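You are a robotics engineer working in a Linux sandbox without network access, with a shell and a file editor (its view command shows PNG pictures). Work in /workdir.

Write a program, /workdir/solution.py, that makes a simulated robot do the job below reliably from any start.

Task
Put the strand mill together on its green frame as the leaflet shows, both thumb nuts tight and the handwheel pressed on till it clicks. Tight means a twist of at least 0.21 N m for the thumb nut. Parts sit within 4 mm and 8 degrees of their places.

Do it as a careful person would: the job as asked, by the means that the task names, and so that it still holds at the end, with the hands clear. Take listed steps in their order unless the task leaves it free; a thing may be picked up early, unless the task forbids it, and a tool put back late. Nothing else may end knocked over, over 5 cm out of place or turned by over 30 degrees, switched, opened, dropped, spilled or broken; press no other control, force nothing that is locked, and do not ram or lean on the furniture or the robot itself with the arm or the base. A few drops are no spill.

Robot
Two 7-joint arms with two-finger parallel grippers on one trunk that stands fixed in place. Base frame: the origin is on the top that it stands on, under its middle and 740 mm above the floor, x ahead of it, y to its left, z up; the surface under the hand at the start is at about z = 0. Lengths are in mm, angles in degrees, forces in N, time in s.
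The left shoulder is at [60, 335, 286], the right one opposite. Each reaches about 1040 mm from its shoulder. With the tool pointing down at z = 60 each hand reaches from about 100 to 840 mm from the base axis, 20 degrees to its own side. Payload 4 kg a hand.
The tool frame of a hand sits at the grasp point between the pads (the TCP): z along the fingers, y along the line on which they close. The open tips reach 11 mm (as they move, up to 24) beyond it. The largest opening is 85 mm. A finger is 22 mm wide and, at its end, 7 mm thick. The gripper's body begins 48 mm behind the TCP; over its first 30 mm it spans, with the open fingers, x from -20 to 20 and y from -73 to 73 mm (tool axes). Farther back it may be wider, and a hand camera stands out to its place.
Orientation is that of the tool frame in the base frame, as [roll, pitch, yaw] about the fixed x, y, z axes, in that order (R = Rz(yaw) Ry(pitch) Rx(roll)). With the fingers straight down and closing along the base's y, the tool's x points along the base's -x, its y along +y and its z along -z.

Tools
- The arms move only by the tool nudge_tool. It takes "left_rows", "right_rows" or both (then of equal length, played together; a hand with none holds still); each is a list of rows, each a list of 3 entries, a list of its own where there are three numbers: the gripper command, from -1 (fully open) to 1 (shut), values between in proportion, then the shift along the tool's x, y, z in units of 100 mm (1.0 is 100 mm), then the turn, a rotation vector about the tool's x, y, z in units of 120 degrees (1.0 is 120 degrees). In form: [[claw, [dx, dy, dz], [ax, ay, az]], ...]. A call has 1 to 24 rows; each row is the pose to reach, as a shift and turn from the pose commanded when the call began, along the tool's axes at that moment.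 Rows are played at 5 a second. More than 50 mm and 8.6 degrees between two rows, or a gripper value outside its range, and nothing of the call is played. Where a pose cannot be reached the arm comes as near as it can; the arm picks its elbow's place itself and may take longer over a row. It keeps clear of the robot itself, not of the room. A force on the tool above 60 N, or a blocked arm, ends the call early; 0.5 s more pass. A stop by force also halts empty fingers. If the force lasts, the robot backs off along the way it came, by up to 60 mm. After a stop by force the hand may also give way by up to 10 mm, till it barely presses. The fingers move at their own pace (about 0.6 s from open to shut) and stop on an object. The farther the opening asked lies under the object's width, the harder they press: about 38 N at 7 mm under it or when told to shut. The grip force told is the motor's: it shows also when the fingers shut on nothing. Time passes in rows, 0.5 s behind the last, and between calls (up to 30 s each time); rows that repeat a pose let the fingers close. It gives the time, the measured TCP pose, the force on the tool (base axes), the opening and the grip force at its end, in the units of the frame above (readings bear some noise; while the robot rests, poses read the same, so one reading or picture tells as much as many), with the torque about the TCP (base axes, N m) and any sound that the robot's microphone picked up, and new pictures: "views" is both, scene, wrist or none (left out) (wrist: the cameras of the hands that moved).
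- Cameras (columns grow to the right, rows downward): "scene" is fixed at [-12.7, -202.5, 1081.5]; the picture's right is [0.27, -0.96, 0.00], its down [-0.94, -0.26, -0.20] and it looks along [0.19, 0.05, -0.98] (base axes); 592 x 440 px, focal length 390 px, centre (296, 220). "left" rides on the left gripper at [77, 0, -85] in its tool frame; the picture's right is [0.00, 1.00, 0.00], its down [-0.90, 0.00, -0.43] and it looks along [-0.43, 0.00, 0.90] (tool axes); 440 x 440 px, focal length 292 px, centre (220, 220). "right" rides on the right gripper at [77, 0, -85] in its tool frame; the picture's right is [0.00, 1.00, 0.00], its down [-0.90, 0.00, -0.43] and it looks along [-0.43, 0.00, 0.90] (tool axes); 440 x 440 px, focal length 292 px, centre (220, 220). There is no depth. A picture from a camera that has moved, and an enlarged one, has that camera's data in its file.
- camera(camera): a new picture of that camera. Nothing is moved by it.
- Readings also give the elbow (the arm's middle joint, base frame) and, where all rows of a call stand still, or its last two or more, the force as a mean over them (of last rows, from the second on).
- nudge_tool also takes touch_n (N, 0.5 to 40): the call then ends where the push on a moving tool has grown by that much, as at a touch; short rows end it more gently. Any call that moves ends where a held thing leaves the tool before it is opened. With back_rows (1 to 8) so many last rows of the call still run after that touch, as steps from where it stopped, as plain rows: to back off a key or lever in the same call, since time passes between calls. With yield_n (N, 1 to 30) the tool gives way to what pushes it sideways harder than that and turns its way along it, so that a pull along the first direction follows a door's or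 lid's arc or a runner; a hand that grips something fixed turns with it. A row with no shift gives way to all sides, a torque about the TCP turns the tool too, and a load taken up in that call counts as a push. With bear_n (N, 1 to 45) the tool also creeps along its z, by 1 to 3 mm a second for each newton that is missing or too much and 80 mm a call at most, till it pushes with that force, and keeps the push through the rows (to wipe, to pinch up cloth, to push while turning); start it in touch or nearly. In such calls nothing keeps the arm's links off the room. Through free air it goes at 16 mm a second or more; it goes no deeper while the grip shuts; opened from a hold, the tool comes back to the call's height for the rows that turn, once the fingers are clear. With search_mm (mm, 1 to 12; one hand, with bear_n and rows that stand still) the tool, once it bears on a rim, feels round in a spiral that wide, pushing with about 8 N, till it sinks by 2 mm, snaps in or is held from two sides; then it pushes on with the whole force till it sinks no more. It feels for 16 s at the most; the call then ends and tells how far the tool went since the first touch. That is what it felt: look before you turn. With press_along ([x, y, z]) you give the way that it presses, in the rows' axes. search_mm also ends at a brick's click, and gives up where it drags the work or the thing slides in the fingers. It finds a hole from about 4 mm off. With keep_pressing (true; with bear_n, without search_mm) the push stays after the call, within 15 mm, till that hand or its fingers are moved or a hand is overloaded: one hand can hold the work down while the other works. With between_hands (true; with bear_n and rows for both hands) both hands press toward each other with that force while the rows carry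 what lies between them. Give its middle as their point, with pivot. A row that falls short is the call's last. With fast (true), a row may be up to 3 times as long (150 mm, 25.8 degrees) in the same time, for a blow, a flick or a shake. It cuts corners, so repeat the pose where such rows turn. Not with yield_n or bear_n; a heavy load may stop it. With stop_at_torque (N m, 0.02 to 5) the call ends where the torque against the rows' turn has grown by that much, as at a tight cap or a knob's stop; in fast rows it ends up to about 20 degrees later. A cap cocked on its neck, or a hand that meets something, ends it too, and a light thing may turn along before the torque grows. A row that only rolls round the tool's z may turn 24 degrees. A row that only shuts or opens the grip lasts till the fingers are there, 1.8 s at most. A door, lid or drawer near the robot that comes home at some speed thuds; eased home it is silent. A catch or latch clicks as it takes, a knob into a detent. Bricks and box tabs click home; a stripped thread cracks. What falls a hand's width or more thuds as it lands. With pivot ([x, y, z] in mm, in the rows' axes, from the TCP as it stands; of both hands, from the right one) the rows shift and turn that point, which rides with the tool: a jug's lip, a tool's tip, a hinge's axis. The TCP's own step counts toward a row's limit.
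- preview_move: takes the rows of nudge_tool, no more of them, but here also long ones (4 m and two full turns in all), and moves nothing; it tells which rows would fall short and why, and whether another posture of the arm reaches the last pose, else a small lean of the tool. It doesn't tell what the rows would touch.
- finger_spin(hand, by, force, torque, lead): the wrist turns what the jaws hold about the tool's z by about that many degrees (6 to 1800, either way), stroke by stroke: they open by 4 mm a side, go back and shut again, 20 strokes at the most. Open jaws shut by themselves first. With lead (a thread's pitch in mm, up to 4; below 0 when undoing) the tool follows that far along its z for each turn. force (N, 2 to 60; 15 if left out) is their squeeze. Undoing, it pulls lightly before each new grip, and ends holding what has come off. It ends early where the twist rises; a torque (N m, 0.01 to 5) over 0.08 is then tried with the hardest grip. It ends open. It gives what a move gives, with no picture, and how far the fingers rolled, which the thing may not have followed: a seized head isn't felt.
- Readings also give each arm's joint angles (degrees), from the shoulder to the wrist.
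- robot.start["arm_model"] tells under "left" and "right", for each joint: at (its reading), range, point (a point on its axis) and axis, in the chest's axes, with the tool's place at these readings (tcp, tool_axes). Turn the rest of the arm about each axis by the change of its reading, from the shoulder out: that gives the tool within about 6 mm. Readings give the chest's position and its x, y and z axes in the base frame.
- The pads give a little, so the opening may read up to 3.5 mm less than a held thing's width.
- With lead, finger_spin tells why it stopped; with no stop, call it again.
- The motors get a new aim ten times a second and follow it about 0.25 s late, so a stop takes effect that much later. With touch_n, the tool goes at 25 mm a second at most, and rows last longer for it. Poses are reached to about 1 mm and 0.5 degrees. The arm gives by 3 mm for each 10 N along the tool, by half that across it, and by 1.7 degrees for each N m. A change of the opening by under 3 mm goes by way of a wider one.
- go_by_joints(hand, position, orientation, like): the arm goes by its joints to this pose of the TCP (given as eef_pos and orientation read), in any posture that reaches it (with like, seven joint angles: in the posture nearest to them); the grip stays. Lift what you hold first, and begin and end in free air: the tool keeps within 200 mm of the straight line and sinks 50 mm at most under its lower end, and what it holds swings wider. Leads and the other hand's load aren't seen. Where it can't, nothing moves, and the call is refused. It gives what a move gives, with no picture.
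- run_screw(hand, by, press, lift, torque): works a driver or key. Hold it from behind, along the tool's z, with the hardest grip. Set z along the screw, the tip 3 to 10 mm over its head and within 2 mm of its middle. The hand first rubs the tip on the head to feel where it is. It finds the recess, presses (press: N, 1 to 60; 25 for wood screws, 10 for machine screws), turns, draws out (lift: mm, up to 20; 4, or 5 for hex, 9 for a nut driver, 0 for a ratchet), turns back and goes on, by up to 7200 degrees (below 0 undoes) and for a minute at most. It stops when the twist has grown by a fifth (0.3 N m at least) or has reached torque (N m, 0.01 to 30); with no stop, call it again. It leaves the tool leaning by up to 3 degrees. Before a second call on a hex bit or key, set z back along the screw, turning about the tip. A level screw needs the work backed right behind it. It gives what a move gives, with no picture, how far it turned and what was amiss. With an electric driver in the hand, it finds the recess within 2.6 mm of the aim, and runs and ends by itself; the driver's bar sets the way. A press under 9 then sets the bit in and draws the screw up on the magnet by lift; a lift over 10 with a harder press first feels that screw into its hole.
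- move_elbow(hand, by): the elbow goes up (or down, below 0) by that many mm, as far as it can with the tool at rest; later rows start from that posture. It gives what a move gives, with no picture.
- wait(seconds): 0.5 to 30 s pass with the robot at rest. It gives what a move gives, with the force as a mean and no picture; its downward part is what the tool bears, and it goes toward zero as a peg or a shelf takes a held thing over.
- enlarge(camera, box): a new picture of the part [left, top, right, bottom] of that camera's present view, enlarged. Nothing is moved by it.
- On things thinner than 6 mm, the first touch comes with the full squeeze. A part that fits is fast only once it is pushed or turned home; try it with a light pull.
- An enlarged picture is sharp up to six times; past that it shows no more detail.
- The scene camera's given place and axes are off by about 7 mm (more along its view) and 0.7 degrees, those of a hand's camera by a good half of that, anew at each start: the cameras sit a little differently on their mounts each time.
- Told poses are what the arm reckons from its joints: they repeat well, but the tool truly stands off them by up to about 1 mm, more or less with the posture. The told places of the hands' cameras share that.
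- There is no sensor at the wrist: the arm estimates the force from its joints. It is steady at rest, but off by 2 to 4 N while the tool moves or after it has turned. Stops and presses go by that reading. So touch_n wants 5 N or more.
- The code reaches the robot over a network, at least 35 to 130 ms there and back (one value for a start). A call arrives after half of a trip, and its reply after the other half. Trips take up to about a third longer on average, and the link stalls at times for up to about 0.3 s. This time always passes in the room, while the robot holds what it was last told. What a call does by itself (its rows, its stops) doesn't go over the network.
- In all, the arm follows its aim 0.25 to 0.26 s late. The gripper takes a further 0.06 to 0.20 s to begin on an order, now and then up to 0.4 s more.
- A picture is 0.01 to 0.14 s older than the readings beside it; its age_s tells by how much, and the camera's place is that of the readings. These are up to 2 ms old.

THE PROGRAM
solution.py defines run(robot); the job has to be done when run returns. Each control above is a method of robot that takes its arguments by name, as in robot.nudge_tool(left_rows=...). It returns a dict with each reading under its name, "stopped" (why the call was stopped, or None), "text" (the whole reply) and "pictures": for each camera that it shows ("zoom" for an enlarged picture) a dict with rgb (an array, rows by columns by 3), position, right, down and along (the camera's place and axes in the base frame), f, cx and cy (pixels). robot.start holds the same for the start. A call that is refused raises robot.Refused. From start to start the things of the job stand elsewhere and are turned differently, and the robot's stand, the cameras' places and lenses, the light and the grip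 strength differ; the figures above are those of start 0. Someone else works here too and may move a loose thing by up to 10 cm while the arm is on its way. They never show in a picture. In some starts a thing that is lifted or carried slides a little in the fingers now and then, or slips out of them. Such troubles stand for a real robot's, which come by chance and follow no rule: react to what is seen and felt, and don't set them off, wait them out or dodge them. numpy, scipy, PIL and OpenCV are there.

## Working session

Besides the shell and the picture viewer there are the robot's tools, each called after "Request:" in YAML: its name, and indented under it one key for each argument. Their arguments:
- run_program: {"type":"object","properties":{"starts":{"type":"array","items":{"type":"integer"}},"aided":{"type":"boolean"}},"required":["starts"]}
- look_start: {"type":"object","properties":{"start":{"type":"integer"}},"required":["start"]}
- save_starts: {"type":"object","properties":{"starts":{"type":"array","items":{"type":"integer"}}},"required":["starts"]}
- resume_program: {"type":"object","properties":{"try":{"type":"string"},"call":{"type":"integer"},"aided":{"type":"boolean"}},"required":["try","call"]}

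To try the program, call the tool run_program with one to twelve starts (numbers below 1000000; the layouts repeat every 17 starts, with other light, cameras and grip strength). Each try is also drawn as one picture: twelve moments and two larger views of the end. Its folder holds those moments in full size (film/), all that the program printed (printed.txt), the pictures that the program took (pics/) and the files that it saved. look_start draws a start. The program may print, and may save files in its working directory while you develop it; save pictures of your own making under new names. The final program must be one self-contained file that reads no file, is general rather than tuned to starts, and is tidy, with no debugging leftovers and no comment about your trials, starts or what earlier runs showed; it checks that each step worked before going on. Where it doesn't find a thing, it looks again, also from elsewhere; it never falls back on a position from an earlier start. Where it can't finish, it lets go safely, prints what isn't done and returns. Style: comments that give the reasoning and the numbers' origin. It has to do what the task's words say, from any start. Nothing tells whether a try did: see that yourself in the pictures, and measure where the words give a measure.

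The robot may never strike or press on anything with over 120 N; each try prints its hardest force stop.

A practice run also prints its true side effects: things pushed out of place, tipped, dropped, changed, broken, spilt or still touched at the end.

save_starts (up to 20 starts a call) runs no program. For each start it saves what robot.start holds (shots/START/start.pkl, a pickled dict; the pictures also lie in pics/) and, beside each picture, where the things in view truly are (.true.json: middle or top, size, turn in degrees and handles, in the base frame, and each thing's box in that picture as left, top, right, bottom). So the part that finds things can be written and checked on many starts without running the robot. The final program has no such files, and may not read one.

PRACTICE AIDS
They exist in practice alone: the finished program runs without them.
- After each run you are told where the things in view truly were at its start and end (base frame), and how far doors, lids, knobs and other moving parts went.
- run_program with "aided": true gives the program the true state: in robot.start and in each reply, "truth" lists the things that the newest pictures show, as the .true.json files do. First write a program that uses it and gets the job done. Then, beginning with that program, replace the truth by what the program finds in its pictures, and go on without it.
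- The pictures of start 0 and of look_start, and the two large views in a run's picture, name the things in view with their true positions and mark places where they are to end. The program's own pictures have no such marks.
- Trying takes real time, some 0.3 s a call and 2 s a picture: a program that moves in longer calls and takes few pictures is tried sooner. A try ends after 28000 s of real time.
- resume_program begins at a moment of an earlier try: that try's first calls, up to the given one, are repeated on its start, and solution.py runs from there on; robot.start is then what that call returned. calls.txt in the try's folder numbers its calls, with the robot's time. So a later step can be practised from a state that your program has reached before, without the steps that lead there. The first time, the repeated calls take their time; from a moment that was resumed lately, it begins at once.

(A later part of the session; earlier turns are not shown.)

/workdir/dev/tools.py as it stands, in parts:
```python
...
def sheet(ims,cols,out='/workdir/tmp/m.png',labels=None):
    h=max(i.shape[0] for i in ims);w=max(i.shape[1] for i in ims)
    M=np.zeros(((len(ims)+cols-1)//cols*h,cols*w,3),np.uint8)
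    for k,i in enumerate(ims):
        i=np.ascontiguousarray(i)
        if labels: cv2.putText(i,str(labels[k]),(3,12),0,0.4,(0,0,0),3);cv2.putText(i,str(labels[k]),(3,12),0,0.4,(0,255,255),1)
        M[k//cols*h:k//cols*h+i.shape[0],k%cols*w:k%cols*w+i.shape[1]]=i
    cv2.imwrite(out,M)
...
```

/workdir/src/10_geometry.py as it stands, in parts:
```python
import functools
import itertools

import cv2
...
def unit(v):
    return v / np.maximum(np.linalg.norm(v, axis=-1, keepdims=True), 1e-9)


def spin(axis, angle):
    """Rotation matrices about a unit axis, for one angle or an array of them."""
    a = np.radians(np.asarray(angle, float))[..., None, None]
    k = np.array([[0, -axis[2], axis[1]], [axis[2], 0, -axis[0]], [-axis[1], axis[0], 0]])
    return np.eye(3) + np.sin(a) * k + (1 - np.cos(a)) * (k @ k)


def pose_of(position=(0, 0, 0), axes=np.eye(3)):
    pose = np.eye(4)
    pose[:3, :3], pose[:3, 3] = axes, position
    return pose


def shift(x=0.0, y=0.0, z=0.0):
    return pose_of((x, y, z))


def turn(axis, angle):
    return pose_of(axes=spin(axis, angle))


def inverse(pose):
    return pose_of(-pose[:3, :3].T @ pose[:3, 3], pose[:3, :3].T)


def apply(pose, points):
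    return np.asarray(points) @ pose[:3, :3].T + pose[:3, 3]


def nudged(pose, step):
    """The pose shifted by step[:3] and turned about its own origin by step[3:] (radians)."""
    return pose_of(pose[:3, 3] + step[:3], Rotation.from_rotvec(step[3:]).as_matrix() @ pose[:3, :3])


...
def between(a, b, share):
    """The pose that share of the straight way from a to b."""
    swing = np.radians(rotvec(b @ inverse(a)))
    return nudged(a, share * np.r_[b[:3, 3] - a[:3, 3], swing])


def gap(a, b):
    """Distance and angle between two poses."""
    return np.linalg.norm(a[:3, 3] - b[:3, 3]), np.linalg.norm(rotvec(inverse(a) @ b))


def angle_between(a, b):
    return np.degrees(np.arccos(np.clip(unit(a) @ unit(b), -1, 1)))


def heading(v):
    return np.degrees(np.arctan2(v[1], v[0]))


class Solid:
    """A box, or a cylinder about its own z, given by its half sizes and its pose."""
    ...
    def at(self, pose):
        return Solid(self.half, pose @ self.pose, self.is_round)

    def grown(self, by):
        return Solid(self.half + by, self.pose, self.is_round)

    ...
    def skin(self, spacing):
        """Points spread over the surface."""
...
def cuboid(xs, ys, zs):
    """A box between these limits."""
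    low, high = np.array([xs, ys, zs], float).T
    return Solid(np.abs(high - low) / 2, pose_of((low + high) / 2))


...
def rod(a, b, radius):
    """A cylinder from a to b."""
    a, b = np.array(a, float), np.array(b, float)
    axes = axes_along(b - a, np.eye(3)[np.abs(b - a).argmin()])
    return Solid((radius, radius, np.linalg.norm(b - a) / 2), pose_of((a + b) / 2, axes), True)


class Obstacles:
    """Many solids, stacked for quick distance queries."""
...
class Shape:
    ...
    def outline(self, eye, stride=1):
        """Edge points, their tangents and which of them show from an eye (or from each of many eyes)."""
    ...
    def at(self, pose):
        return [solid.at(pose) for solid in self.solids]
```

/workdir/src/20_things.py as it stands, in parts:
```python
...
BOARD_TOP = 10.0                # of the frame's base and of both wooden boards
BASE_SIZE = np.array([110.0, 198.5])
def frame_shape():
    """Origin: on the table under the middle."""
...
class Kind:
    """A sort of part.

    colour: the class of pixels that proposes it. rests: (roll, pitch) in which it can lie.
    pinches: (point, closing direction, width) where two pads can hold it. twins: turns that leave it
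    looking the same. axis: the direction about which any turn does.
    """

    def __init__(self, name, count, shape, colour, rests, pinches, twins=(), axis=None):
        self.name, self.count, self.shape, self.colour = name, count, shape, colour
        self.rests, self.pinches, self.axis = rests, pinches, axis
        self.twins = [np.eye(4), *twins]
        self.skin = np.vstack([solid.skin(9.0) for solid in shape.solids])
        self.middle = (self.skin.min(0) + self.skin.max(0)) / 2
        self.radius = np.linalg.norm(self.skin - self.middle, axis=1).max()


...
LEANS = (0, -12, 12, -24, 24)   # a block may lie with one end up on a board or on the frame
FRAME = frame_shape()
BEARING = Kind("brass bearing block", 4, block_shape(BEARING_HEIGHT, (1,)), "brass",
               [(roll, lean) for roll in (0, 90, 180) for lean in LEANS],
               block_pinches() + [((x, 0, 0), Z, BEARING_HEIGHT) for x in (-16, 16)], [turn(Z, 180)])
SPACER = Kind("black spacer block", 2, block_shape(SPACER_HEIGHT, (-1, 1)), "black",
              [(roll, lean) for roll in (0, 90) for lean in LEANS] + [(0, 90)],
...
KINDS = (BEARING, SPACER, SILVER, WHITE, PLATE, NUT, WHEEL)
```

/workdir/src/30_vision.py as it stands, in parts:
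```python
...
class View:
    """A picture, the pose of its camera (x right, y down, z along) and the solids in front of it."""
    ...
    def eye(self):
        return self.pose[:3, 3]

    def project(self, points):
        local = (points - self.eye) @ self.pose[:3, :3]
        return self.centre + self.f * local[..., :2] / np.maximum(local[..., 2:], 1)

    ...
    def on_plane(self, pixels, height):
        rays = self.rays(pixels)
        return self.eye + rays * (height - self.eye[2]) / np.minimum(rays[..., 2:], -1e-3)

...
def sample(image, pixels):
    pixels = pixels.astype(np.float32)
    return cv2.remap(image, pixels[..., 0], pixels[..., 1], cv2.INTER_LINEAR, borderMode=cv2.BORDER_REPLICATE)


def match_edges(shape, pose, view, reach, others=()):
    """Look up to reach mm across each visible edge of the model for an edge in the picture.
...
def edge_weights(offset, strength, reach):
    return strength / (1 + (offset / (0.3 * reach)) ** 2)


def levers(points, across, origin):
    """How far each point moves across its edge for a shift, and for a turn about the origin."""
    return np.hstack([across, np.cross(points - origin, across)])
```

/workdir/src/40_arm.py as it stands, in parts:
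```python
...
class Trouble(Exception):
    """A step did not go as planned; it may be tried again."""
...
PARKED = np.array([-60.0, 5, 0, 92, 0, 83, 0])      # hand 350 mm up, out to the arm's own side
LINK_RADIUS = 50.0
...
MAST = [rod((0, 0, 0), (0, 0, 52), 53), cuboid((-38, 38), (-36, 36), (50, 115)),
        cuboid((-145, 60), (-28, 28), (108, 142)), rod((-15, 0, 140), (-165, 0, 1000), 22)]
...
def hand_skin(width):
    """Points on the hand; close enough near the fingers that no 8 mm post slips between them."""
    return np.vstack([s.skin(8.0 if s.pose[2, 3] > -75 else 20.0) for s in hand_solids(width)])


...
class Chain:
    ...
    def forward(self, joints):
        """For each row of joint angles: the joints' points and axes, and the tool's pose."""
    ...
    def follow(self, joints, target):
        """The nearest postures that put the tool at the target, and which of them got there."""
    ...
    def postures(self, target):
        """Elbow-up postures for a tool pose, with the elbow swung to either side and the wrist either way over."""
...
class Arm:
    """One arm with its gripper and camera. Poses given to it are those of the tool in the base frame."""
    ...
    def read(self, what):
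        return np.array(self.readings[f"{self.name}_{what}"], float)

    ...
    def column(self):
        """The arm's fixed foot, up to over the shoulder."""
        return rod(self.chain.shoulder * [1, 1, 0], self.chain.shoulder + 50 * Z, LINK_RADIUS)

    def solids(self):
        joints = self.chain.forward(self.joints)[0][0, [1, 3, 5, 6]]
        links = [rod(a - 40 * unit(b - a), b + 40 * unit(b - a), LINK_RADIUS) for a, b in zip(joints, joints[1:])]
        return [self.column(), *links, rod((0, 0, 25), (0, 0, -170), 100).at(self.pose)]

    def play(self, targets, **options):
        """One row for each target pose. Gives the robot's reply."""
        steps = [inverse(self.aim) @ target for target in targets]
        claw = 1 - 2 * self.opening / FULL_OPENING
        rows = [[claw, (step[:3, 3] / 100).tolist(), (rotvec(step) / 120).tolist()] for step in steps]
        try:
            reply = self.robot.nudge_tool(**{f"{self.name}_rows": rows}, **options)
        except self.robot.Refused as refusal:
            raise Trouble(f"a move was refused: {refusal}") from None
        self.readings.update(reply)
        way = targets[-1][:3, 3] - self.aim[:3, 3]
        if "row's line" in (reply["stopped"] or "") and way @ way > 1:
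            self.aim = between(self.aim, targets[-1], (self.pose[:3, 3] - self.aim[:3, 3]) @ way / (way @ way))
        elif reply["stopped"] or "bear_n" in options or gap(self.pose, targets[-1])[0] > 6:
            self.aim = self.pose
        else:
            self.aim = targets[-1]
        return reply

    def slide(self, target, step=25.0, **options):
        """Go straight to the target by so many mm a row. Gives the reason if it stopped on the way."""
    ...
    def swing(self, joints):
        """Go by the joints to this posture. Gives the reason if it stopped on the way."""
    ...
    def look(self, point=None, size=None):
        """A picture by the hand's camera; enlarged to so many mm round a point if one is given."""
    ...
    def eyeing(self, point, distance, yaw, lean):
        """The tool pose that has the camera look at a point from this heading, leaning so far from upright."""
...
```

```bash
cd /workdir; cat > tmp/a.py <<'E'
exec(open('dev/tools.py').read())
out=[]
for s in (9,10,13):
    D=pickle.load(open(f'runs/006_start{s}/log.pkl','rb'))
    print([p['name'][:5]+p['hand'][0] for p in D['log']])
    o=[p for p in D['log'] if p['name']=='over']
    for p in o[:1]+[q for q in o if q['hand']=='right'][:1]:
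        v=View(p);c=v.smooth+6
        l=np.log(c);a=l[...,1]-l[...,0];b=l[...,2]-l[...,1];lum=l[...,1]
        wood=(a<-.1)&(a>-.55)&(b<-.2)&(b>-.8)&(c[...,0]>70)
        print(np.median(a[wood]),np.median(b[wood]),np.exp(np.median(lum[wood])))
        im=np.dstack([128+(b-np.median(b[wood]))*300,128+(a-np.median(a[wood]))*700,128+(lum-np.median(lum[wood]))*80]).clip(0,255).astype(np.uint8)
        out+=[p['rgb'][:,:,::-1],im]
sheet(out,4)
E
python3 tmp/a.py
```

```text
['overl', 'brassl', 'brassl', 'brassl', 'overl', 'blackl', 'overr', 'silver', 'whiter', 'thumbr', 'red hr', 'overr', 'top pr', 'call', 'call', 'call', 'call', 'calr', 'calr', 'calr', 'calr']
-0.22208452 -0.3729868 124.849304
-0.28772402 -0.3957591 147.16219
['overl', 'blackl', 'brassl', 'blackl', 'brassl', 'overl', 'brassl', 'overr', 'silver', 'whiter', 'thumbr', 'red hr', 'overr', 'silver', 'whiter', 'call', 'call', 'call', 'call', 'calr', 'calr', 'calr', 'calr']
-0.22161007 -0.38701534 115.982346
-0.28274894 -0.4013121 144.75482
['overl', 'brassl', 'brassl', 'overl', 'blackl', 'overr', 'silver', 'whiter', 'thumbr', 'red hr', 'overr', 'thumbr', 'call', 'call', 'call', 'call', 'calr', 'calr', 'calr', 'calr']
-0.22352934 -0.31156635 114.038
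-0.2546587 -0.3402381 125.23149
```

View /workdir/tmp/m.png

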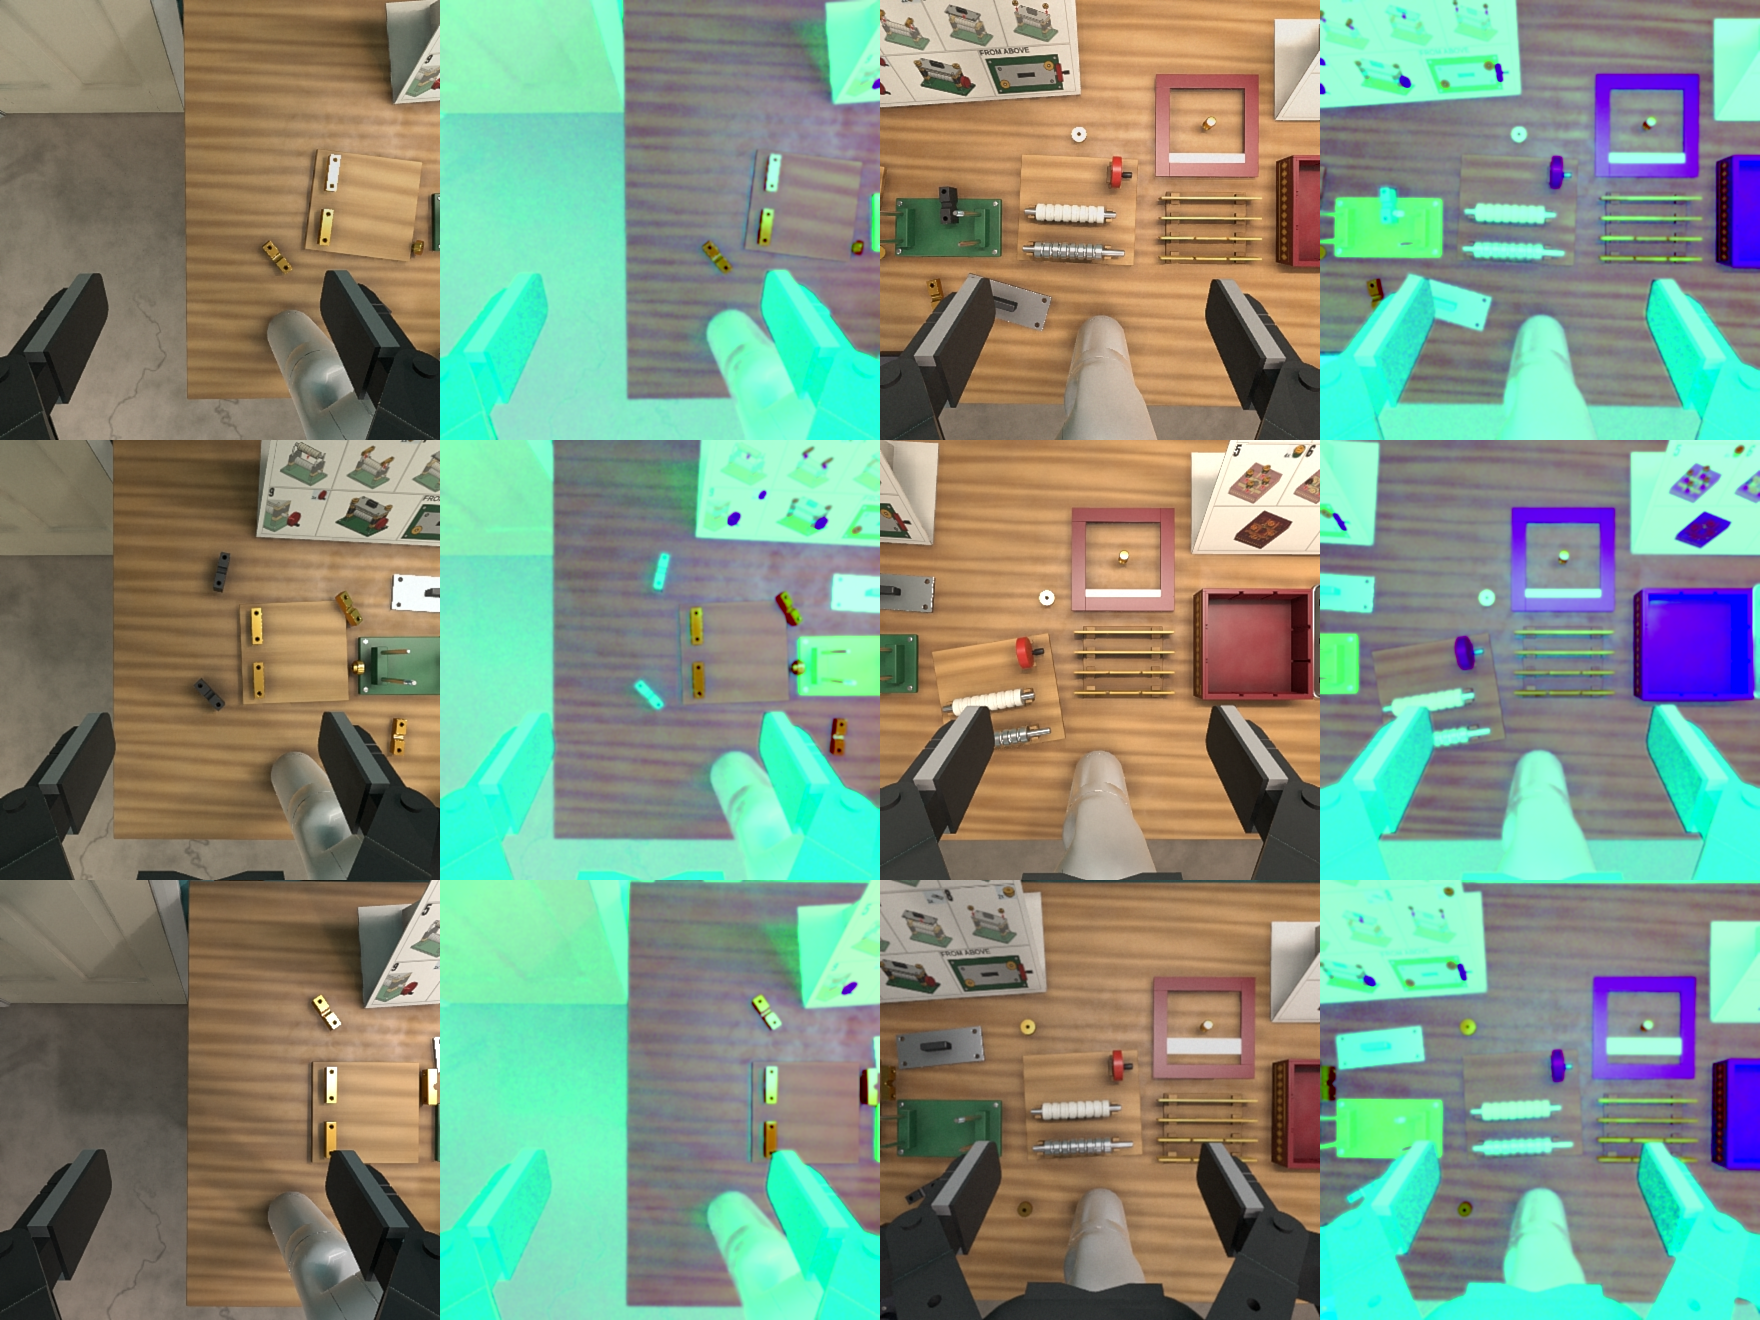

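```bash
cd /workdir; cat >> src/30_vision.py <<'E'
EDGE_NOISE = 0.5    # mm for one sample; more than the scatter, since neighbours err alike


def stiffness(slack):
    """Weights that hold a pose to within (mm, mm, mm, degrees, degrees, degrees)."""
    return np.diag(1 / np.r_[slack[:3], np.radians(slack[3:])] ** 2)


def fit(shape, pose, views, reach, slack, axes=np.eye(3), others=()):
    """Move a shape till its edges lie on those in the views. The slack counts along the given axes."""
    basis = np.kron(np.eye(2), axes)
    prior, moved = basis @ stiffness(slack) @ basis.T, np.zeros(6)
    for span in np.r_[reach, np.geomspace(reach, 1.0, 7), 1.0]:
        normal, pull = prior.copy(), -prior @ moved
        for view in views:
            points, across, offset, strength = match_edges(shape, pose, view, span, others)
            rates = levers(points, across, pose[:3, 3])
            weight = edge_weights(offset, strength, span) / (EDGE_NOISE * span) ** 2
            normal += rates.T @ (rates * weight[:, None])
            pull += rates.T @ (weight * offset)
        step = np.linalg.solve(normal, pull)
        pose, moved = nudged(pose, step), moved + step
    return pose


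def agreement(shape, pose, view, others=()):
    """How many mm of the shape's visible edges the picture confirms, and how many it does not."""
    points, across, offset, strength = match_edges(shape, pose, view, 1.0, others)
    if not len(points):
        return 0.0, 1.0
    mm_per_pixel = np.linalg.norm(pose[:3, 3] - view.eye) / view.f
    flat = view.project(points) * mm_per_pixel
    # Samples that crowd together in the picture share their say.
    crowd = np.maximum(0, 1 - np.linalg.norm(flat[:, None] - flat, axis=2) / shape.spacing).sum(1)
    hit = (strength > 0) & (np.abs(offset) < max(0.45, mm_per_pixel))
    return shape.spacing * (hit / crowd).sum(), shape.spacing * (~hit / crowd).sum()


def share_seen(shape, pose, view, others=()):
    confirmed, missing = agreement(shape, pose, view, others)
    return confirmed / (confirmed + missing)


def fit_mounts(frame, shots):
    """How the hand cameras truly sit, and where the frame stands, from views of it from all sides.

    shots holds a list of views for each hand. Each view may also be off by what the arm misjudges
    of its own pose (0.5 mm, 0.1 degrees); the frame stands level at z = 0.
    """
    views = [(hand, view) for hand, own in enumerate(shots) for view in own]
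    slacks = [(30, 30, 0.4, 0.1, 0.1, 10)] + [(4, 4, 5, 0.6, 0.6, 0.6)] * len(shots) + [(0.5,) * 3 + (0.1,) * 3] * len(views)
    prior = np.diag(np.concatenate([np.diag(stiffness(slack)) for slack in slacks]))
    moved = np.zeros((len(slacks), 6))
    # Each view is first matched on its own, since the cameras still disagree by several mm.
    matched = []
    for _, view in views:
        own = fit(FRAME, frame, [view], 10, (8, 8, 8, 0.7, 0.7, 3))
        points, across, offset, strength = match_edges(FRAME, own, view, 1.0)
        weight = edge_weights(offset, strength, 1.0) / EDGE_NOISE ** 2 * (share_seen(FRAME, own, view) > 0.4)
        matched.append((apply(inverse(own), points), unit(across - offset[:, None] * (points - view.eye) /
                        ((points - view.eye) ** 2).sum(1, keepdims=True)) @ view.pose[:3, :3], weight))
    for _ in range(4):
        normal, pull = prior.copy(), -prior @ moved.ravel()
        for k, ((hand, view), (points, planes, weight)) in enumerate(zip(views, matched), 1 + len(shots)):
            camera = nudged(view.told @ nudged(np.eye(4), moved[1 + hand]), moved[k])
            points, across = apply(nudged(frame, moved[0]), points), planes @ camera[:3, :3].T
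            rates = np.zeros((len(points), len(slacks), 6))
            rates[:, 0] = levers(points, across, frame[:3, 3])
            rates[:, k] = -levers(points, across, camera[:3, 3])
            rates[:, 1 + hand] = rates[:, k] @ np.kron(np.eye(2), camera[:3, :3])
            rates = rates.reshape(len(points), moved.size)
            normal += rates.T @ (rates * weight[:, None])
            pull += rates.T @ (weight * ((camera[:3, 3] - points) * across).sum(1))
        moved += np.linalg.solve(normal, pull).reshape(-1, 6)
    return nudged(frame, moved[0]), [nudged(np.eye(4), step) for step in moved[1:1 + len(shots)]]


def colour_classes(view):
    """Masks of the picture's pixels by colour, judged against the table's own wood in this light."""
    logs = np.log(view.smooth + 6)
    tint = np.diff(logs, axis=2)        # log(green / red), log(blue / green)
    woody = (np.abs(tint - [-0.32, -0.5]) < [0.22, 0.3]).all(2) & (view.smooth[..., 0] > 50)
    wood, light = (np.median(tint[woody], 0), np.median(logs[woody, 1])) if woody.any() else (np.array([-0.25, -0.37]), 4.8)
    depth = tint @ wood / (wood @ wood)             # 1 for wood, 0 for grey
    hue = tint @ unit(wood[::-1] * [-1, 1])         # 0 for wood, more for yellow and green, less for red
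    green = (tint[..., 0] > 0.1) & (tint[..., 1] < -0.07)
    red = (hue < -0.2) & (tint[..., 1] > -0.35)
    grey = (depth < 0.45) & ~green & ~red
    brass = ((hue > 0.12) & (depth > 0.7) | (depth > 1.75)) & ~green & ~red
    dark = logs[..., 1] < light - 0.35
    return {"green": green, "red": red, "brass": brass, "black": grey & dark, "pale": grey & ~dark,
            "wood": ~(green | red | brass | grey)}


def silhouette(view, solids, grow=0.0):
    """Mask of the pixels that these solids take up."""
    mask = np.zeros(view.rgb.shape[:2], np.uint8)
    for solid in solids:
        points = solid.grown(grow).skin(np.clip(solid.half.min() / 2, 6, 40) + grow / 2)
        points = points[apply(inverse(view.pose), points)[:, 2] > 10]
        if len(points) > 2:
            cv2.fillConvexPoly(mask, cv2.convexHull(view.project(points).round().astype(np.int32)), 1)
    return mask > 0


def rough_poses(kind, view, point, spread):
    """The best matches of a kind's outline, in every way it can lie, within spread mm of a point."""
    cell = max(kind.radius / 32, 0.8)       # mm; one step in yaw then moves the part's ends by three cells
    zoom = np.linalg.norm(point - view.eye) / view.f / cell
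    small = cv2.resize(view.smooth, None, fx=zoom, fy=zoom, interpolation=cv2.INTER_AREA)
    gx, gy = (cv2.Sobel(small, -1, *order, scale=1 / 8) for order in ((1, 0), (0, 1)))
    xx, xy, yy = (gx * gx).sum(2), (gx * gy).sum(2), (gy * gy).sum(2)
    slope, direction = np.sqrt(xx + yy), np.arctan2(2 * xy, xx - yy) / 2
    reach, bins = int(spread / cell), 12
    response = [cv2.GaussianBlur(slope / (slope + 10) * np.cos(direction - k * np.pi / bins) ** 6, (0, 0), 0.7)
                for k in range(bins)]
    # A sample on a plain surface counts against the match.
    response = np.pad(np.array(response, np.float32), ((0, 0), (reach, reach), (reach, reach))) - 0.15
    windows = np.lib.stride_tricks.sliding_window_view(response, (2 * reach + 1,) * 2, (1, 2))
    stride = max(1, round(2.2 * cell / kind.shape.spacing))
    found = []
    for roll, lean in kind.rests:
        rest = spin(Y, lean) @ spin(X, roll)
        height = BOARD_TOP / 2 - ((kind.skin - kind.middle) @ rest[2]).min()
        centre = view.on_plane(view.project(point), height)
        upright_round = kind.axis is not None and abs(rest[2] @ kind.axis) > 0.99
        axes = spin(Z, np.arange(0, 1 if upright_round else 360, np.degrees(3 * cell / kind.radius))) @ rest
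        points, tangents, shown = kind.shape.outline((view.eye - centre) @ axes + kind.middle, stride)
        best = []
        for turned, own, seen in zip(axes, points, shown):
            own = (own[seen] - kind.middle) @ turned.T + centre
            pixels = view.project(own)
            way = view.project(own + tangents[seen] @ turned.T) - pixels
            k = np.round(np.arctan2(way[:, 0], -way[:, 1]) / np.pi * bins).astype(int) % bins
            u, v = np.clip(np.round((pixels + 0.5) * zoom - 0.5).astype(int), 0, np.array(small.shape[1::-1]) - 1).T
            score = np.tensordot(np.linalg.norm(way, axis=1).astype(np.float32), windows[k, v, u], 1)
            offset = (np.array(np.unravel_index(score.argmax(), score.shape))[::-1] - reach) / zoom
            place = view.on_plane(view.project(centre) + offset, height)
            best.append((score.max(), pose_of(place - turned @ kind.middle, turned)))
        best.sort(key=lambda match: -match[0])
        # The runner-up that points another way is kept too: ends and sides are easily mixed up.
        found += best[:1] + [match for match in best if gap(match[1], best[0][1])[1] > 60][:1]
    return [pose for _, pose in sorted(found, key=lambda match: -match[0])[:10]]


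LOOSE = (10, 10, 6, 8, 8, 8)    # slack for a part of which only a rough pose is known


def identify(view, point, kinds, spread, others=()):
    """The kind and pose of the part near a point, or None if none of these kinds lies there."""
    classes = colour_classes(view)
    foreign = ~(classes["wood"] | classes["green"])
    hidden = silhouette(view, view.covers)
    best, best_score = None, 0.0
    for kind in kinds:
        own_colour = np.any([classes[name] for name in kind.colours], 0)
        for pose in rough_poses(kind, view, point, spread):
            pose = fit(kind.shape, pose, [view], max(2.5, kind.radius / 18), LOOSE, others=others)
            confirmed, missing = agreement(kind.shape, pose, view, others)
            inside = silhouette(view, kind.shape.at(pose)) & ~hidden
            around = silhouette(view, kind.shape.at(pose), 4) & ~inside & ~hidden
            if not inside.any() or not around.any():
                continue
            filled, spilt = own_colour[inside].mean(), foreign[around].mean()
            score = (confirmed - missing) * filled * (1 - spilt / 2)
            trace("hypothesis", kind.name, pose, confirmed, missing, filled, spilt, score)
            if (confirmed > max(1.3 * missing, 4 * kind.radius) and filled > 0.5 and spilt < 0.6 and score > best_score):
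                best, best_score = (kind, pose), score
    return best


class Map:
    """The table top from above, in cells of 3 mm, pieced together from views (rows: x, columns: y)."""

    CELL = 3.0
    GRID = np.stack(np.meshgrid(np.arange(-120, 720, CELL), np.arange(-900, 960, CELL), [0.0], indexing="ij"), -1)[:, :, 0]

    def __init__(self, views, height):
        pixels = [view.project(self.GRID + height * Z) for view in views]
        seen = [cv2.remap((~silhouette(view, view.covers, 4)).astype(np.float32), p.astype(np.float32), None,
                          cv2.INTER_NEAREST) for view, p in zip(views, pixels)]
        count = np.maximum(sum(seen), 1)
        classes = [colour_classes(view) for view in views]
        self.share = {name: sum(s * sample(own[name].astype(np.float32), p) for own, p, s in zip(classes, pixels, seen)) / count
                      for name in classes[0]}
        # Sharp steps, per direction in steps of 10 degrees; the wood's figure is soft and drops out.
        self.steps = np.zeros((18, *count.shape), np.float32)
        for view, p, s in zip(views, pixels, seen):
            logs = np.log(sample(view.smooth, p) + 6)
            gx, gy = np.gradient(logs - cv2.GaussianBlur(logs, (0, 0), 1.5), axis=(0, 1))
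            for k, way in enumerate(spin(Z, np.arange(0, 180, 10)) @ X):
                step = np.linalg.norm(gx * way[0] + gy * way[1], axis=2) - np.linalg.norm(gy * way[0] - gx * way[1], axis=2)
                self.steps[k] += cv2.erode(s, np.ones((5, 5))) * step / (np.abs(step) + 0.04) / count

    def best_place(self, terms, yaws, near=None, within=np.inf):
        """The level pose with the best score. terms(yaw) gives (layer, weight, x limits, y limits) of patches."""
        allowed = True if near is None else np.linalg.norm((self.GRID - near)[..., :2], axis=2) < within
        best, best_score = None, -np.inf
        for yaw in yaws:
            score = 0
            for layer, weight, xs, ys in terms(yaw):
                corners = np.array([(xs[i], ys[j]) for i, j in ((0, 0), (0, 1), (1, 1), (1, 0))]) @ spin(Z, yaw)[:2, :2].T
                half = int(np.abs(corners).max() / self.CELL) + 2
                patch = np.zeros((2 * half + 1,) * 2, np.float32)
                cv2.fillConvexPoly(patch, (corners[:, ::-1] / self.CELL + half).round().astype(np.int32), 1)
                score = score + cv2.filter2D(layer, -1, weight * patch / patch.sum(), borderType=cv2.BORDER_CONSTANT)
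            score = np.where(allowed, score, -np.inf)
            if score.max() > best_score:
                best, best_score = pose_of(self.GRID.reshape(-1, 3)[score.argmax()], spin(Z, yaw)), score.max()
        return best, best_score

    def find_frame(self):
        """The green rectangle with wood before and behind it; its front is the side towards the robot."""
        (x, y), green = BASE_SIZE / 2, self.share["green"]
        pose, score = self.best_place(lambda _: [(green, 2, (-x, x), (-y, y)), (green, -2, (-x - 20, x + 20), (-y - 20, y + 20))],
                                      range(-90, 90, 3))
        trace("frame", pose, score)
        return pose if score > 0.4 else None

    def find_leaflet(self, frame):
        """The middle of the 420 mm line where the white card meets the wood, behind the frame."""
        card = self.share["pale"] + self.share["black"] - self.share["wood"]
        pose, score = self.best_place(lambda _: [(card, 1, (0, 15), (-210, 210)), (card, -0.7, (-15, 0), (-210, 210)),
                                                 (card, -0.15, (-6, 6), (213, 240)), (card, -0.15, (-6, 6), (-240, -213))],
                                      range(-36, 37, 2), frame[:3, 3] + 230 * X, 250)
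        trace("leaflet", pose, score)
        return pose if score > 0.8 else None

    def find_board(self, size, near):
        """A wooden board on the wooden table, by the sharp steps along its four sides."""
        x, y = np.array(size) / 2

        def sides(yaw):
            ends, flanks = self.steps[round(yaw / 10) % 18], self.steps[round(yaw / 10 + 9) % 18]
            return [term for s in (-1, 1) for term in ((ends, 1, (s * x, s * x), (-y, y)), (flanks, 1, (-x, x), (s * y, s * y)))]

        pose, score = self.best_place(sides, np.arange(-45, 45, 1.5), near, 170)
        trace("board", pose, score)
        return pose


E
python3 - <<'E'
s=open('/workdir/src/20_things.py').read()
s=s.replace('colour: the class of pixels that proposes it.','colours: the classes its pixels can fall in.').replace('shape, colour,','shape, colours,').replace('self.colour = name, count, shape, colour','self.colours = name, count, shape, colours')
s=s.replace('"brass",','BRASS,').replace('"black",','GREY,').replace('"pale",','GREY,').replace('"red",','("red",),')
s=s.replace('FRAME = frame_shape()','BRASS, GREY = ("brass", "pale"), ("black", "pale")     # brass glares white under a lamp\nFRAME = frame_shape()')
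open('/workdir/src/20_things.py','w').write(s)
E
cat > src/50_bench.py <<'E'
# ---------------------------------------------------------------------------
# The bench: what stands where, and how the arms get about in it.
# ---------------------------------------------------------------------------

BLOCK_BOARD, ROLLER_BOARD = (190, 200), (200, 220)
TRAVEL_MARGIN = 14.0    # mm kept from everything in joint moves, whose path is known less well
# Camera stations as (x, y, lean): the table in front, then from a slant the strip by the mast.
STATIONS = {"left": [(300, 450, 0), (300, 130, 0), (70, 160, 24)], "right": [(300, -400, 0), (300, -110, 0), (70, -160, 24)]}
MORE_STATIONS = {"left": [(430, 330, -12), (100, 540, 24), (200, 200, 20), (420, 60, -12)],
                 "right": [(430, -300, -12), (180, 0, 25), (100, -520, 24), (250, 150, -10)]}


class Part:
    """One loose or fitted part. Its pose is None while it is lost."""

    def __init__(self, kind):
        self.kind, self.pose, self.fitted = kind, None, False

    @property
    def centre(self):
        return apply(self.pose, self.kind.middle)

    def solids(self):
        return self.kind.shape.at(self.pose)


class Bench:
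    def __init__(self, robot):
        readings = dict(robot.start)
        self.arms = [Arm(robot, name, readings) for name in ("left", "right")]
        self.parts = [Part(kind) for kind in KINDS for _ in range(kind.count)]
        self.frame = None
        self.boards, self.clutter = [], []
        self.bare = None    # mm of bare wood round each cell of the map
        # Till the leaflet is seen, the whole back of the table counts as taken up to its height.
        self.backdrop = [cuboid((430, 900), (-1500, 1500), (0, 270))]

    def other(self, arm):
        return self.arms[arm is self.arms[0]]

    def lying(self, without=None):
        held = [arm.held for arm in self.arms]
        return [part for part in self.parts if part.pose is not None and part is not without and part not in held]

    def mill(self, without=None):
        """The solids of the frame and of all parts that are not in a hand."""
        frame = [] if self.frame is None else FRAME.at(self.frame)
        return frame + [solid for part in self.lying(without) for solid in part.solids()]

    def obstacles(self, arm, without=None, more=()):
        """All that an arm must keep off, each grown by how well its place is known."""
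        other = self.other(arm)
        robot = [s.grown(4) for s in MAST] + [s.grown(10) for s in (arm.column(), *other.solids(PARKED))]
        things = [cuboid((-500, 1000), (-1500, 1500), (-200, 0)), *self.mill(without), *more]
        return Obstacles(robot + [s.grown(1.5) for s in things] + [s.grown(2) for s in self.boards] +
                         [s.grown(8) for s in self.backdrop + self.clutter])

    # -- getting about ------------------------------------------------------

    def clearance(self, arm, joints, obstacles):
        tool = arm.chain.forward(joints)[2][0]
        points = hand_skin(round(arm.width))
        if arm.held:
            points = np.vstack([points, apply(arm.hold, arm.held.kind.skin)])
        return min(obstacles.clearance(apply(tool, points)), self.link_clearance(arm, joints, obstacles))

    @staticmethod
    def link_clearance(arm, joints, obstacles):
        return obstacles.clearance(arm.chain.links(joints), 2 * LINK_RADIUS) - LINK_RADIUS

    def route(self, arm, goal):
        """Postures that lead to the goal in straight joint moves clear of everything, or None."""
        obstacles, chain = self.obstacles(arm), arm.chain
        nodes = [arm.joints, goal]
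        for end in nodes[:2]:
            joints = end[None]
            for _ in range(3):
                joints, there = chain.follow(joints, shift(z=70) @ chain.forward(joints)[2][0])
                if there[0] and chain.spare(joints).min() > 0:
                    nodes.append(joints[0])
        nodes += [np.array([q1, 10, 0, 82, 0, 88, end[6]]) for q1 in (-50, -15, 20, 55) for end in nodes[:2]]
        rooms = [min(self.clearance(arm, node, obstacles) - 1, TRAVEL_MARGIN) for node in nodes[:2]]
        rooms += [TRAVEL_MARGIN] * (len(nodes) - 2)

        def is_clear(i, j):
            # An end may be closer to things than the margin; the way must then draw off from there.
            count = int(np.abs((nodes[j] - nodes[i]) * [1, 1, 1, 1, 0.6, 0.6, 0.3]).max() / 2.5) + 2
            return all(self.clearance(arm, joints, obstacles) > min(TRAVEL_MARGIN, rooms[i] + 2 * k, rooms[j] + 2 * (count - k))
                       for k, joints in enumerate(np.linspace(nodes[i], nodes[j], count + 1)))

        queue, done = [(0.0, [0])], set()
        while queue:
            cost, path = heapq.heappop(queue)
            if path[-1] in done or len(path) > 1 and not is_clear(*path[-2:]):
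                continue
            if path[-1] == 1:
                return [nodes[i] for i in path[1:]]
            done.add(path[-1])
            for j in set(range(len(nodes))) - done:
                longer = [nodes[i] for i in (*path, j, 1)]
                heapq.heappush(queue, (np.linalg.norm(np.diff(longer, axis=0), axis=1).sum() + 10 * len({*path, j, 1}), path + [j]))
        return None

    def travel(self, arm, goal):
        """Bring an arm to a posture, with the other one parked."""
        if goal is not PARKED:
            self.park(self.other(arm))
        way = self.route(arm, goal)
        if way is None:
            raise Trouble(f"the {arm.name} arm has no clear way")
        while way:
            # The robot takes a joint move only if the tool stays near the straight line; so halve long ones.
            tools = arm.chain.forward(np.linspace(arm.joints, way[0], 9))[2][:, :3, 3]
            if (np.linalg.norm(tools - np.linspace(tools[0], tools[-1], 9), axis=1).max() > 120
                    or tools[:, 2].min() < tools[[0, -1], 2].min() - 30):
                way.insert(0, (arm.joints + way[0]) / 2)
                continue
            stopped = arm.swing(way.pop(0))
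            if stopped:
                raise Trouble(stopped)

    def park(self, arm):
        if gap(arm.pose, arm.chain.forward(PARKED)[2][0])[0] > 10:
            self.travel(arm, PARKED)

    def posture_for(self, arm, poses, obstacles):
        """The easiest posture for the first of these poses from which straight moves lead through the rest.

        Gives (strain, joints), or None. Straight moves fall short at a joint's end and go astray
        where the wrist is stretched out, so both count as strain.
        """
        chain = arm.chain
        joints = chain.postures(poses[-1])
        strain = np.zeros(len(joints))
        way = [poses[-1]]
        for a, b in zip(poses[::-1], poses[-2::-1]):
            count = int(gap(a, b)[0] / 60) + 1
            way += [between(a, b, (k + 1) / count) for k in range(count)]
        for pose in way:
            if not len(joints):
                return None
            joints, there = chain.follow(joints, pose)
            spare = chain.spare(joints)
            strain = np.maximum(strain, np.maximum(0, [15, 15, 15, 8, 25, 15, 30] - spare).sum(1)
                                + np.maximum(0, 15 - np.abs(joints[:, 5])))
            keep = there & (spare > [5, 5, 5, 2, 8, 4, 8]).all(1)
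            joints, strain = joints[keep], strain[keep]
        if not len(joints):
            return None
        elbows = chain.forward(joints)[0][:, 3, 2]
        strain += (elbows.max() - elbows) / 10 + np.maximum(0, np.abs(joints[:, 4]) - 90) / 6
        for k in np.argsort(strain + np.abs(joints - arm.joints).max(1) / 40):
            if min(self.link_clearance(arm, q, obstacles) for q in (joints[k], chain.follow(joints[[k]], poses[-1])[0][0])) > 0:
                return strain[k], joints[k]
        return None

    def view_from(self, arm, poses):
        """Bring the open hand to the first of these poses that it can take. Tells whether it did."""
        obstacles = self.obstacles(arm)
        for pose in poses:
            posture = self.posture_for(arm, [pose], obstacles)
            if posture and obstacles.clearance(apply(pose, hand_skin(round(arm.width)))) > TRAVEL_MARGIN:
                try:
                    self.travel(arm, posture[1])
                    return True
                except Trouble as trouble:
                    print(f"looking from elsewhere: {trouble}")
        return False

    # -- finding things -----------------------------------------------------

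    def overview(self, arm, station):
        """A wide picture from 560 mm over a station, or None if the arm cannot go there."""
        x, y, lean = station
        if not self.view_from(arm, [arm.eyeing(np.array([x, y, 0.0]), 560, yaw, lean) for yaw in (0, -30, 30)]):
            return None
        view = arm.look()
        view.covers += MAST + arm.solids(arm.joints)[:2] + self.other(arm).solids(PARKED)
        return view

    def survey(self):
        """Find the frame, the leaflet and the boards, true up the cameras, then find the parts."""
        for arm in self.arms:
            arm.slide(shift(z=max(0, 380 - arm.aim[2, 3])) @ arm.aim)
        for arm in self.arms:
            self.park(arm)
        views = []
        for stations in (STATIONS, MORE_STATIONS):
            views += [(arm, self.overview(arm, station)) for arm in self.arms for station in stations[arm.name]]
            views = [(arm, view) for arm, view in views if view]
            self.frame = Map([view for _, view in views], BOARD_TOP).find_frame()
            if self.frame is not None:
                break
        else:
            raise Trouble("the green frame was not found")
        leaflet = Map([view for _, view in views], 0).find_leaflet(self.frame)
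        if leaflet is not None:
            # A tent card, 420 wide, 193 deep and 265 high; the wall is right behind it.
            self.backdrop = [Solid((45, 214, 141), leaflet @ turn(Y, 20) @ shift(45, 0, 141)),
                             cuboid((96, 193), (-214, 214), (0, 265)).at(leaflet),
                             cuboid((leaflet[0, 3] + 193, 1200), (-1500, 1500), (0, 1500))]
        self.calibrate()
        for arm, view in views:
            view.pose = view.told @ arm.mount
        views = [view for _, view in views]
        table = Map(views, BOARD_TOP)
        for size, side in ((BLOCK_BOARD, 1), (ROLLER_BOARD, -1)):
            pose = table.find_board(size, self.frame[:3, 3] + side * 250 * Y)
            self.boards.append(Solid((size[0] / 2 + 1, size[1] / 2 + 1, BOARD_TOP - 0.5), pose))
        self.find_parts()
        self.note_clutter(Map(views, 0))

    def calibrate(self):
        """Each hand looks at the frame from four sides; a badly known mount shows as a disagreement."""
        middle, shots = self.frame[:3, 3] + 45 * Z, []
        for arm in self.arms[::-1]:
            out, views = heading(middle - arm.chain.shoulder), []
            for yaw in (-135, -45, 45, 135):
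                if self.view_from(arm, [arm.eyeing(middle, 320, out + share * yaw, lean)
                                        for share in (1, 0.7) for lean in (20, 10, 30, 0, 40, -10)]):
                    views.append(arm.look(middle, 270))
            shots.append(views)
        self.frame, mounts = fit_mounts(self.frame, shots)
        for arm, mount, views in zip(self.arms[::-1], mounts, shots):
            arm.mount = mount
            trace("mount", arm.name, mount, len(views), self.frame)

    def lost(self):
        return [part for part in self.parts if part.pose is None]

    def find_parts(self, near=None):
        """Look from station after station, the nearest to a point first, till no part is missing."""
        for stations in (STATIONS, MORE_STATIONS):
            visits = [(arm, station) for arm in self.arms for station in stations[arm.name]]
            if near is not None:
                visits.sort(key=lambda visit: np.linalg.norm(visit[1][:2] - near[:2]))
            for arm, station in visits:
                if not self.lost():
                    return
                view = self.overview(arm, station)
                if view:
                    self.search(arm, view)

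    def search(self, arm, view):
        """Enlarge each patch of the view that is neither table nor a known thing, and name it if it is a part."""
        classes = colour_classes(view)
        rows, columns = np.indices(view.rgb.shape[:2])
        ground = view.on_plane(np.dstack([columns, rows]), BOARD_TOP)
        table = np.zeros(rows.shape, np.uint8)
        wood = cv2.findNonZero(cv2.erode(classes["wood"].astype(np.uint8), np.ones((7, 7))))
        if wood is None:
            return
        cv2.fillConvexPoly(table, cv2.convexHull(wood), 1)
        # Parts are laid out within an arm's length of the frame; steeper than 40 degrees, they show well.
        open_ = (table > 0) & ~(classes["wood"] | classes["green"]) & ~silhouette(view, view.covers + self.backdrop[:2], 3)
        open_ &= ~silhouette(view, [solid for solid in FRAME.at(self.frame) if solid.is_round], 1)
        tried = []
        while self.lost():
            mask = open_ & ~silhouette(view, [solid for part in self.lying() for solid in part.solids()], 4)
            mask = cv2.morphologyEx(mask.astype(np.uint8), cv2.MORPH_CLOSE, np.ones((3, 3)))
            count, labels = cv2.connectedComponents(cv2.morphologyEx(mask, cv2.MORPH_OPEN, np.ones((3, 3))))
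            for label in range(1, count):
                centre, sides, _ = cv2.minAreaRect(ground[labels == label][:, :2].astype(np.float32))
                point, length = np.array([*centre, BOARD_TOP]), max(sides)
                kinds = [kind for kind in KINDS if any(part.kind is kind for part in self.lost())
                         and kind.radius * 0.9 < length < 2 * kind.radius + 70 and min(sides) > 11
                         and np.any([classes[name][labels == label] for name in kind.colours], 0).mean() > 0.35]
                if (not kinds or any(np.linalg.norm(point - old) < 6 for old in tried)
                        or angle_between(view.eye - point, Z) > 38 or np.linalg.norm(point - self.frame[:3, 3]) > 560):
                    continue
                tried.append(point)
                size = max(length, 2 * max(kind.radius for kind in kinds)) + 45
                close = arm.look(point, size)
                close.covers = view.covers
                found = identify(close, point, kinds, max(20, length / 3), self.mill())
                trace("search", point, sides, [k.name for k in kinds], found and (found[0].name, found[1]), view=close, found=found)
                if found and all(np.linalg.norm(part.centre - apply(found[1], found[0].middle)) > 14 for part in self.lying()):
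                    next(part for part in self.lost() if part.kind is found[0]).pose = found[1]
                    break
            else:
                return

    def note_clutter(self, table):
        """Box in whatever else stands on the table, and note where the wood is bare."""
        wood = (table.share["wood"] > 0.5).astype(np.uint8)
        top = np.zeros_like(wood)
        cv2.fillConvexPoly(top, cv2.convexHull(cv2.findNonZero(cv2.erode(wood, np.ones((9, 9))))), 1)
        foreign = sum(table.share[name] for name in ("red", "brass", "black", "pale")) > 0.7
        count, labels = cv2.connectedComponents((foreign & (top > 0)).astype(np.uint8))
        known = Obstacles(self.mill() + self.backdrop[:2] + MAST + [arm.column() for arm in self.arms])
        for label in range(1, count):
            cells = Map.GRID[labels == label]
            if len(cells) > 50 and known.clearance(cells[::3] + BOARD_TOP * Z) > 5:
                centre, sides, yaw = cv2.minAreaRect(cells[:, :2].astype(np.float32))
                # Coloured things here are low; a large white one is another leaflet.
                tall = len(cells) > 500 and (table.share["pale"] + table.share["black"])[labels == label].mean() > 0.5
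                self.clutter.append(Solid((sides[0] / 2, sides[1] / 2, 270 if tall else 50), pose_of((*centre, 0), spin(Z, yaw))))
                trace("clutter", centre, sides, tall)
        self.bare = cv2.distanceTransform(top, cv2.DIST_L2, 3) * Map.CELL


E
python3 - <<'E'
s=open('/workdir/src/40_arm.py').read()
a=s.index('    def solids(self):');b=s.index('    def play(')
s=s[:a]+'''    def solids(self, joints):
        """The whole arm in a posture: foot, three links and a drum round the hand."""
        points, _, tool = self.chain.forward(joints)
        points = points[0, [1, 3, 5, 6]]
        links = [rod(a - 40 * unit(b - a), b + 40 * unit(b - a), LINK_RADIUS) for a, b in zip(points, points[1:])]
        return [self.column(), *links, rod((0, 0, 25), (0, 0, -170), 100).at(tool[0])]

'''+s[b:]
open('/workdir/src/40_arm.py','w').write(s)
s=open('/workdir/src/10_geometry.py').read()
s=s.replace('import itertools\n','import heapq\nimport itertools\n')
open('/workdir/src/10_geometry.py','w').write(s)
E
cat > src/11_trace.py <<'E'
import pickle, time
TRACE = {"n": 0, "quiet": {"hypothesis"}, "log": [], "file": None}


def _short(v):
    if isinstance(v, np.ndarray) and v.shape == (4, 4):
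        return "<%.1f %.1f %.1f | %.1f %.1f %.1f>" % (*v[:3, 3], *Rotation.from_matrix(v[:3, :3]).as_euler("xyz", degrees=True))
    if isinstance(v, (list, tuple, np.ndarray)):
        return "[" + " ".join(_short(x) for x in v) + "]"
    return "%.2f" % v if isinstance(v, (float, np.floating)) else str(v)


def trace(what, *values, view=None, found=None, **more):
    if what in TRACE["quiet"]:
        return
    tag = ""
    if view is not None and TRACE["file"]:
        TRACE["n"] += 1
        tag = " #%d" % TRACE["n"]
        d = dict(view.__dict__)
        del d["smooth"]
        d["rgb"] = cv2.imencode(".png", d["rgb"])[1]
        d["covers"] = [s.__dict__ for s in view.covers]
        more = {k: [s.__dict__ for s in v] if k == "others" else v for k, v in more.items()}
        with open("views.pkl", "ab") as f:
            pickle.dump(dict(n=TRACE["n"], what=what, view=d, found=found and (getattr(found[0], "name", "frame"), found[1]), values=values, **more), f)
    print("%s %s%s (cpu %.0f)" % (what, " ".join(_short(v) for v in values), tag, time.process_time()), file=TRACE["file"], flush=True)


E
cat > dev/survey.py <<'E'
def run(robot):
    TRACE["file"]=open("trace.txt","w")
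    b=Bench(robot)
    ov=b.overview
    def overview(arm,st):
        v=ov(arm,st)
        if v: trace("overview",arm.name,st,view=v)
        return v
    b.overview=overview
    b.survey()
    pickle.dump(dict(parts=[(p.kind.name,p.pose) for p in b.parts],frame=b.frame,boards=[s.__dict__ for s in b.boards],clutter=[s.__dict__ for s in b.clutter],backdrop=[s.__dict__ for s in b.backdrop],bare=b.bare,mounts=[a.mount for a in b.arms]),open('bench.pkl','wb'))
E
cat src/*.py dev/survey.py > solution.py
```

```text
(no output)
```

Request:
run_program:
  starts: [10]

```text
start 10: the program ran to its end; ended at 183 s after 70 calls; force stops 0; side effects: none; picture: runs/007_start10/film.png
truly, at the start (base frame, mm): brass bearing block middle [137.0, 137.0, 8.0], turned 84.0 degrees; black spacer block middle [445.0, 469.0, 16.0], turned 77.0 degrees; brass bearing block middle [244.0, 401.0, 18.0], turned -88.0 degrees; brass bearing block middle [376.0, 233.0, 17.0], turned 130.0 degrees; black spacer block middle [217.0, 492.0, 16.0], turned -46.0 degrees; brass bearing block middle [344.0, 405.0, 18.0], turned -88.0 degrees; top plate middle [404.0, 63.0, 15.0], turned -94.0 degrees; silver grooved roller middle [137.0, -154.0, 32.0], turned 12.0 degrees; white grooved roller middle [202.0, -135.0, 32.0], turned 6.0 degrees; thumb nut middle [267.0, 218.0, 14.0], turned 0.0 degrees; thumb nut middle [392.0, -234.0, 8.0], turned -64.0 degrees; red handwheel middle [291.0, -211.0, 38.0], turned -171.0 degrees; mill leaflet middle [601.0, 188.0, 133.0], turned -93.0 degrees; roller board middle [211.0, -143.0, 17.0], turned -81.0 degrees; block board middle [296.0, 333.0, 5.0], turned -88.0 degrees
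truly, at the end (base frame, mm): brass bearing block middle [137.0, 137.0, 8.0], turned 84.0 degrees; black spacer block middle [445.0, 469.0, 16.0], turned 77.0 degrees; brass bearing block middle [244.0, 401.0, 18.0], turned -88.0 degrees; brass bearing block middle [376.0, 233.0, 17.0], turned 130.0 degrees; black spacer block middle [217.0, 492.0, 16.0], turned -46.0 degrees; brass bearing block middle [344.0, 405.0, 18.0], turned -88.0 degrees; top plate middle [404.0, 63.0, 15.0], turned -94.0 degrees; silver grooved roller middle [137.0, -154.0, 32.0], turned 12.0 degrees; white grooved roller middle [202.0, -135.0, 32.0], turned 6.0 degrees; thumb nut middle [267.0, 218.0, 14.0], turned 0.0 degrees; thumb nut middle [392.0, -234.0, 8.0], turned -64.0 degrees; red handwheel middle [291.0, -211.0, 38.0], turned -171.0 degrees; roller board middle [211.0, -143.0, 17.0], turned -81.0 degrees
looking from elsewhere: the left arm has no clear way
looking from elsewhere: the left arm has no clear way
looking from elsewhere: the left arm has no clear way
looking from elsewhere: the left arm has no clear way
```

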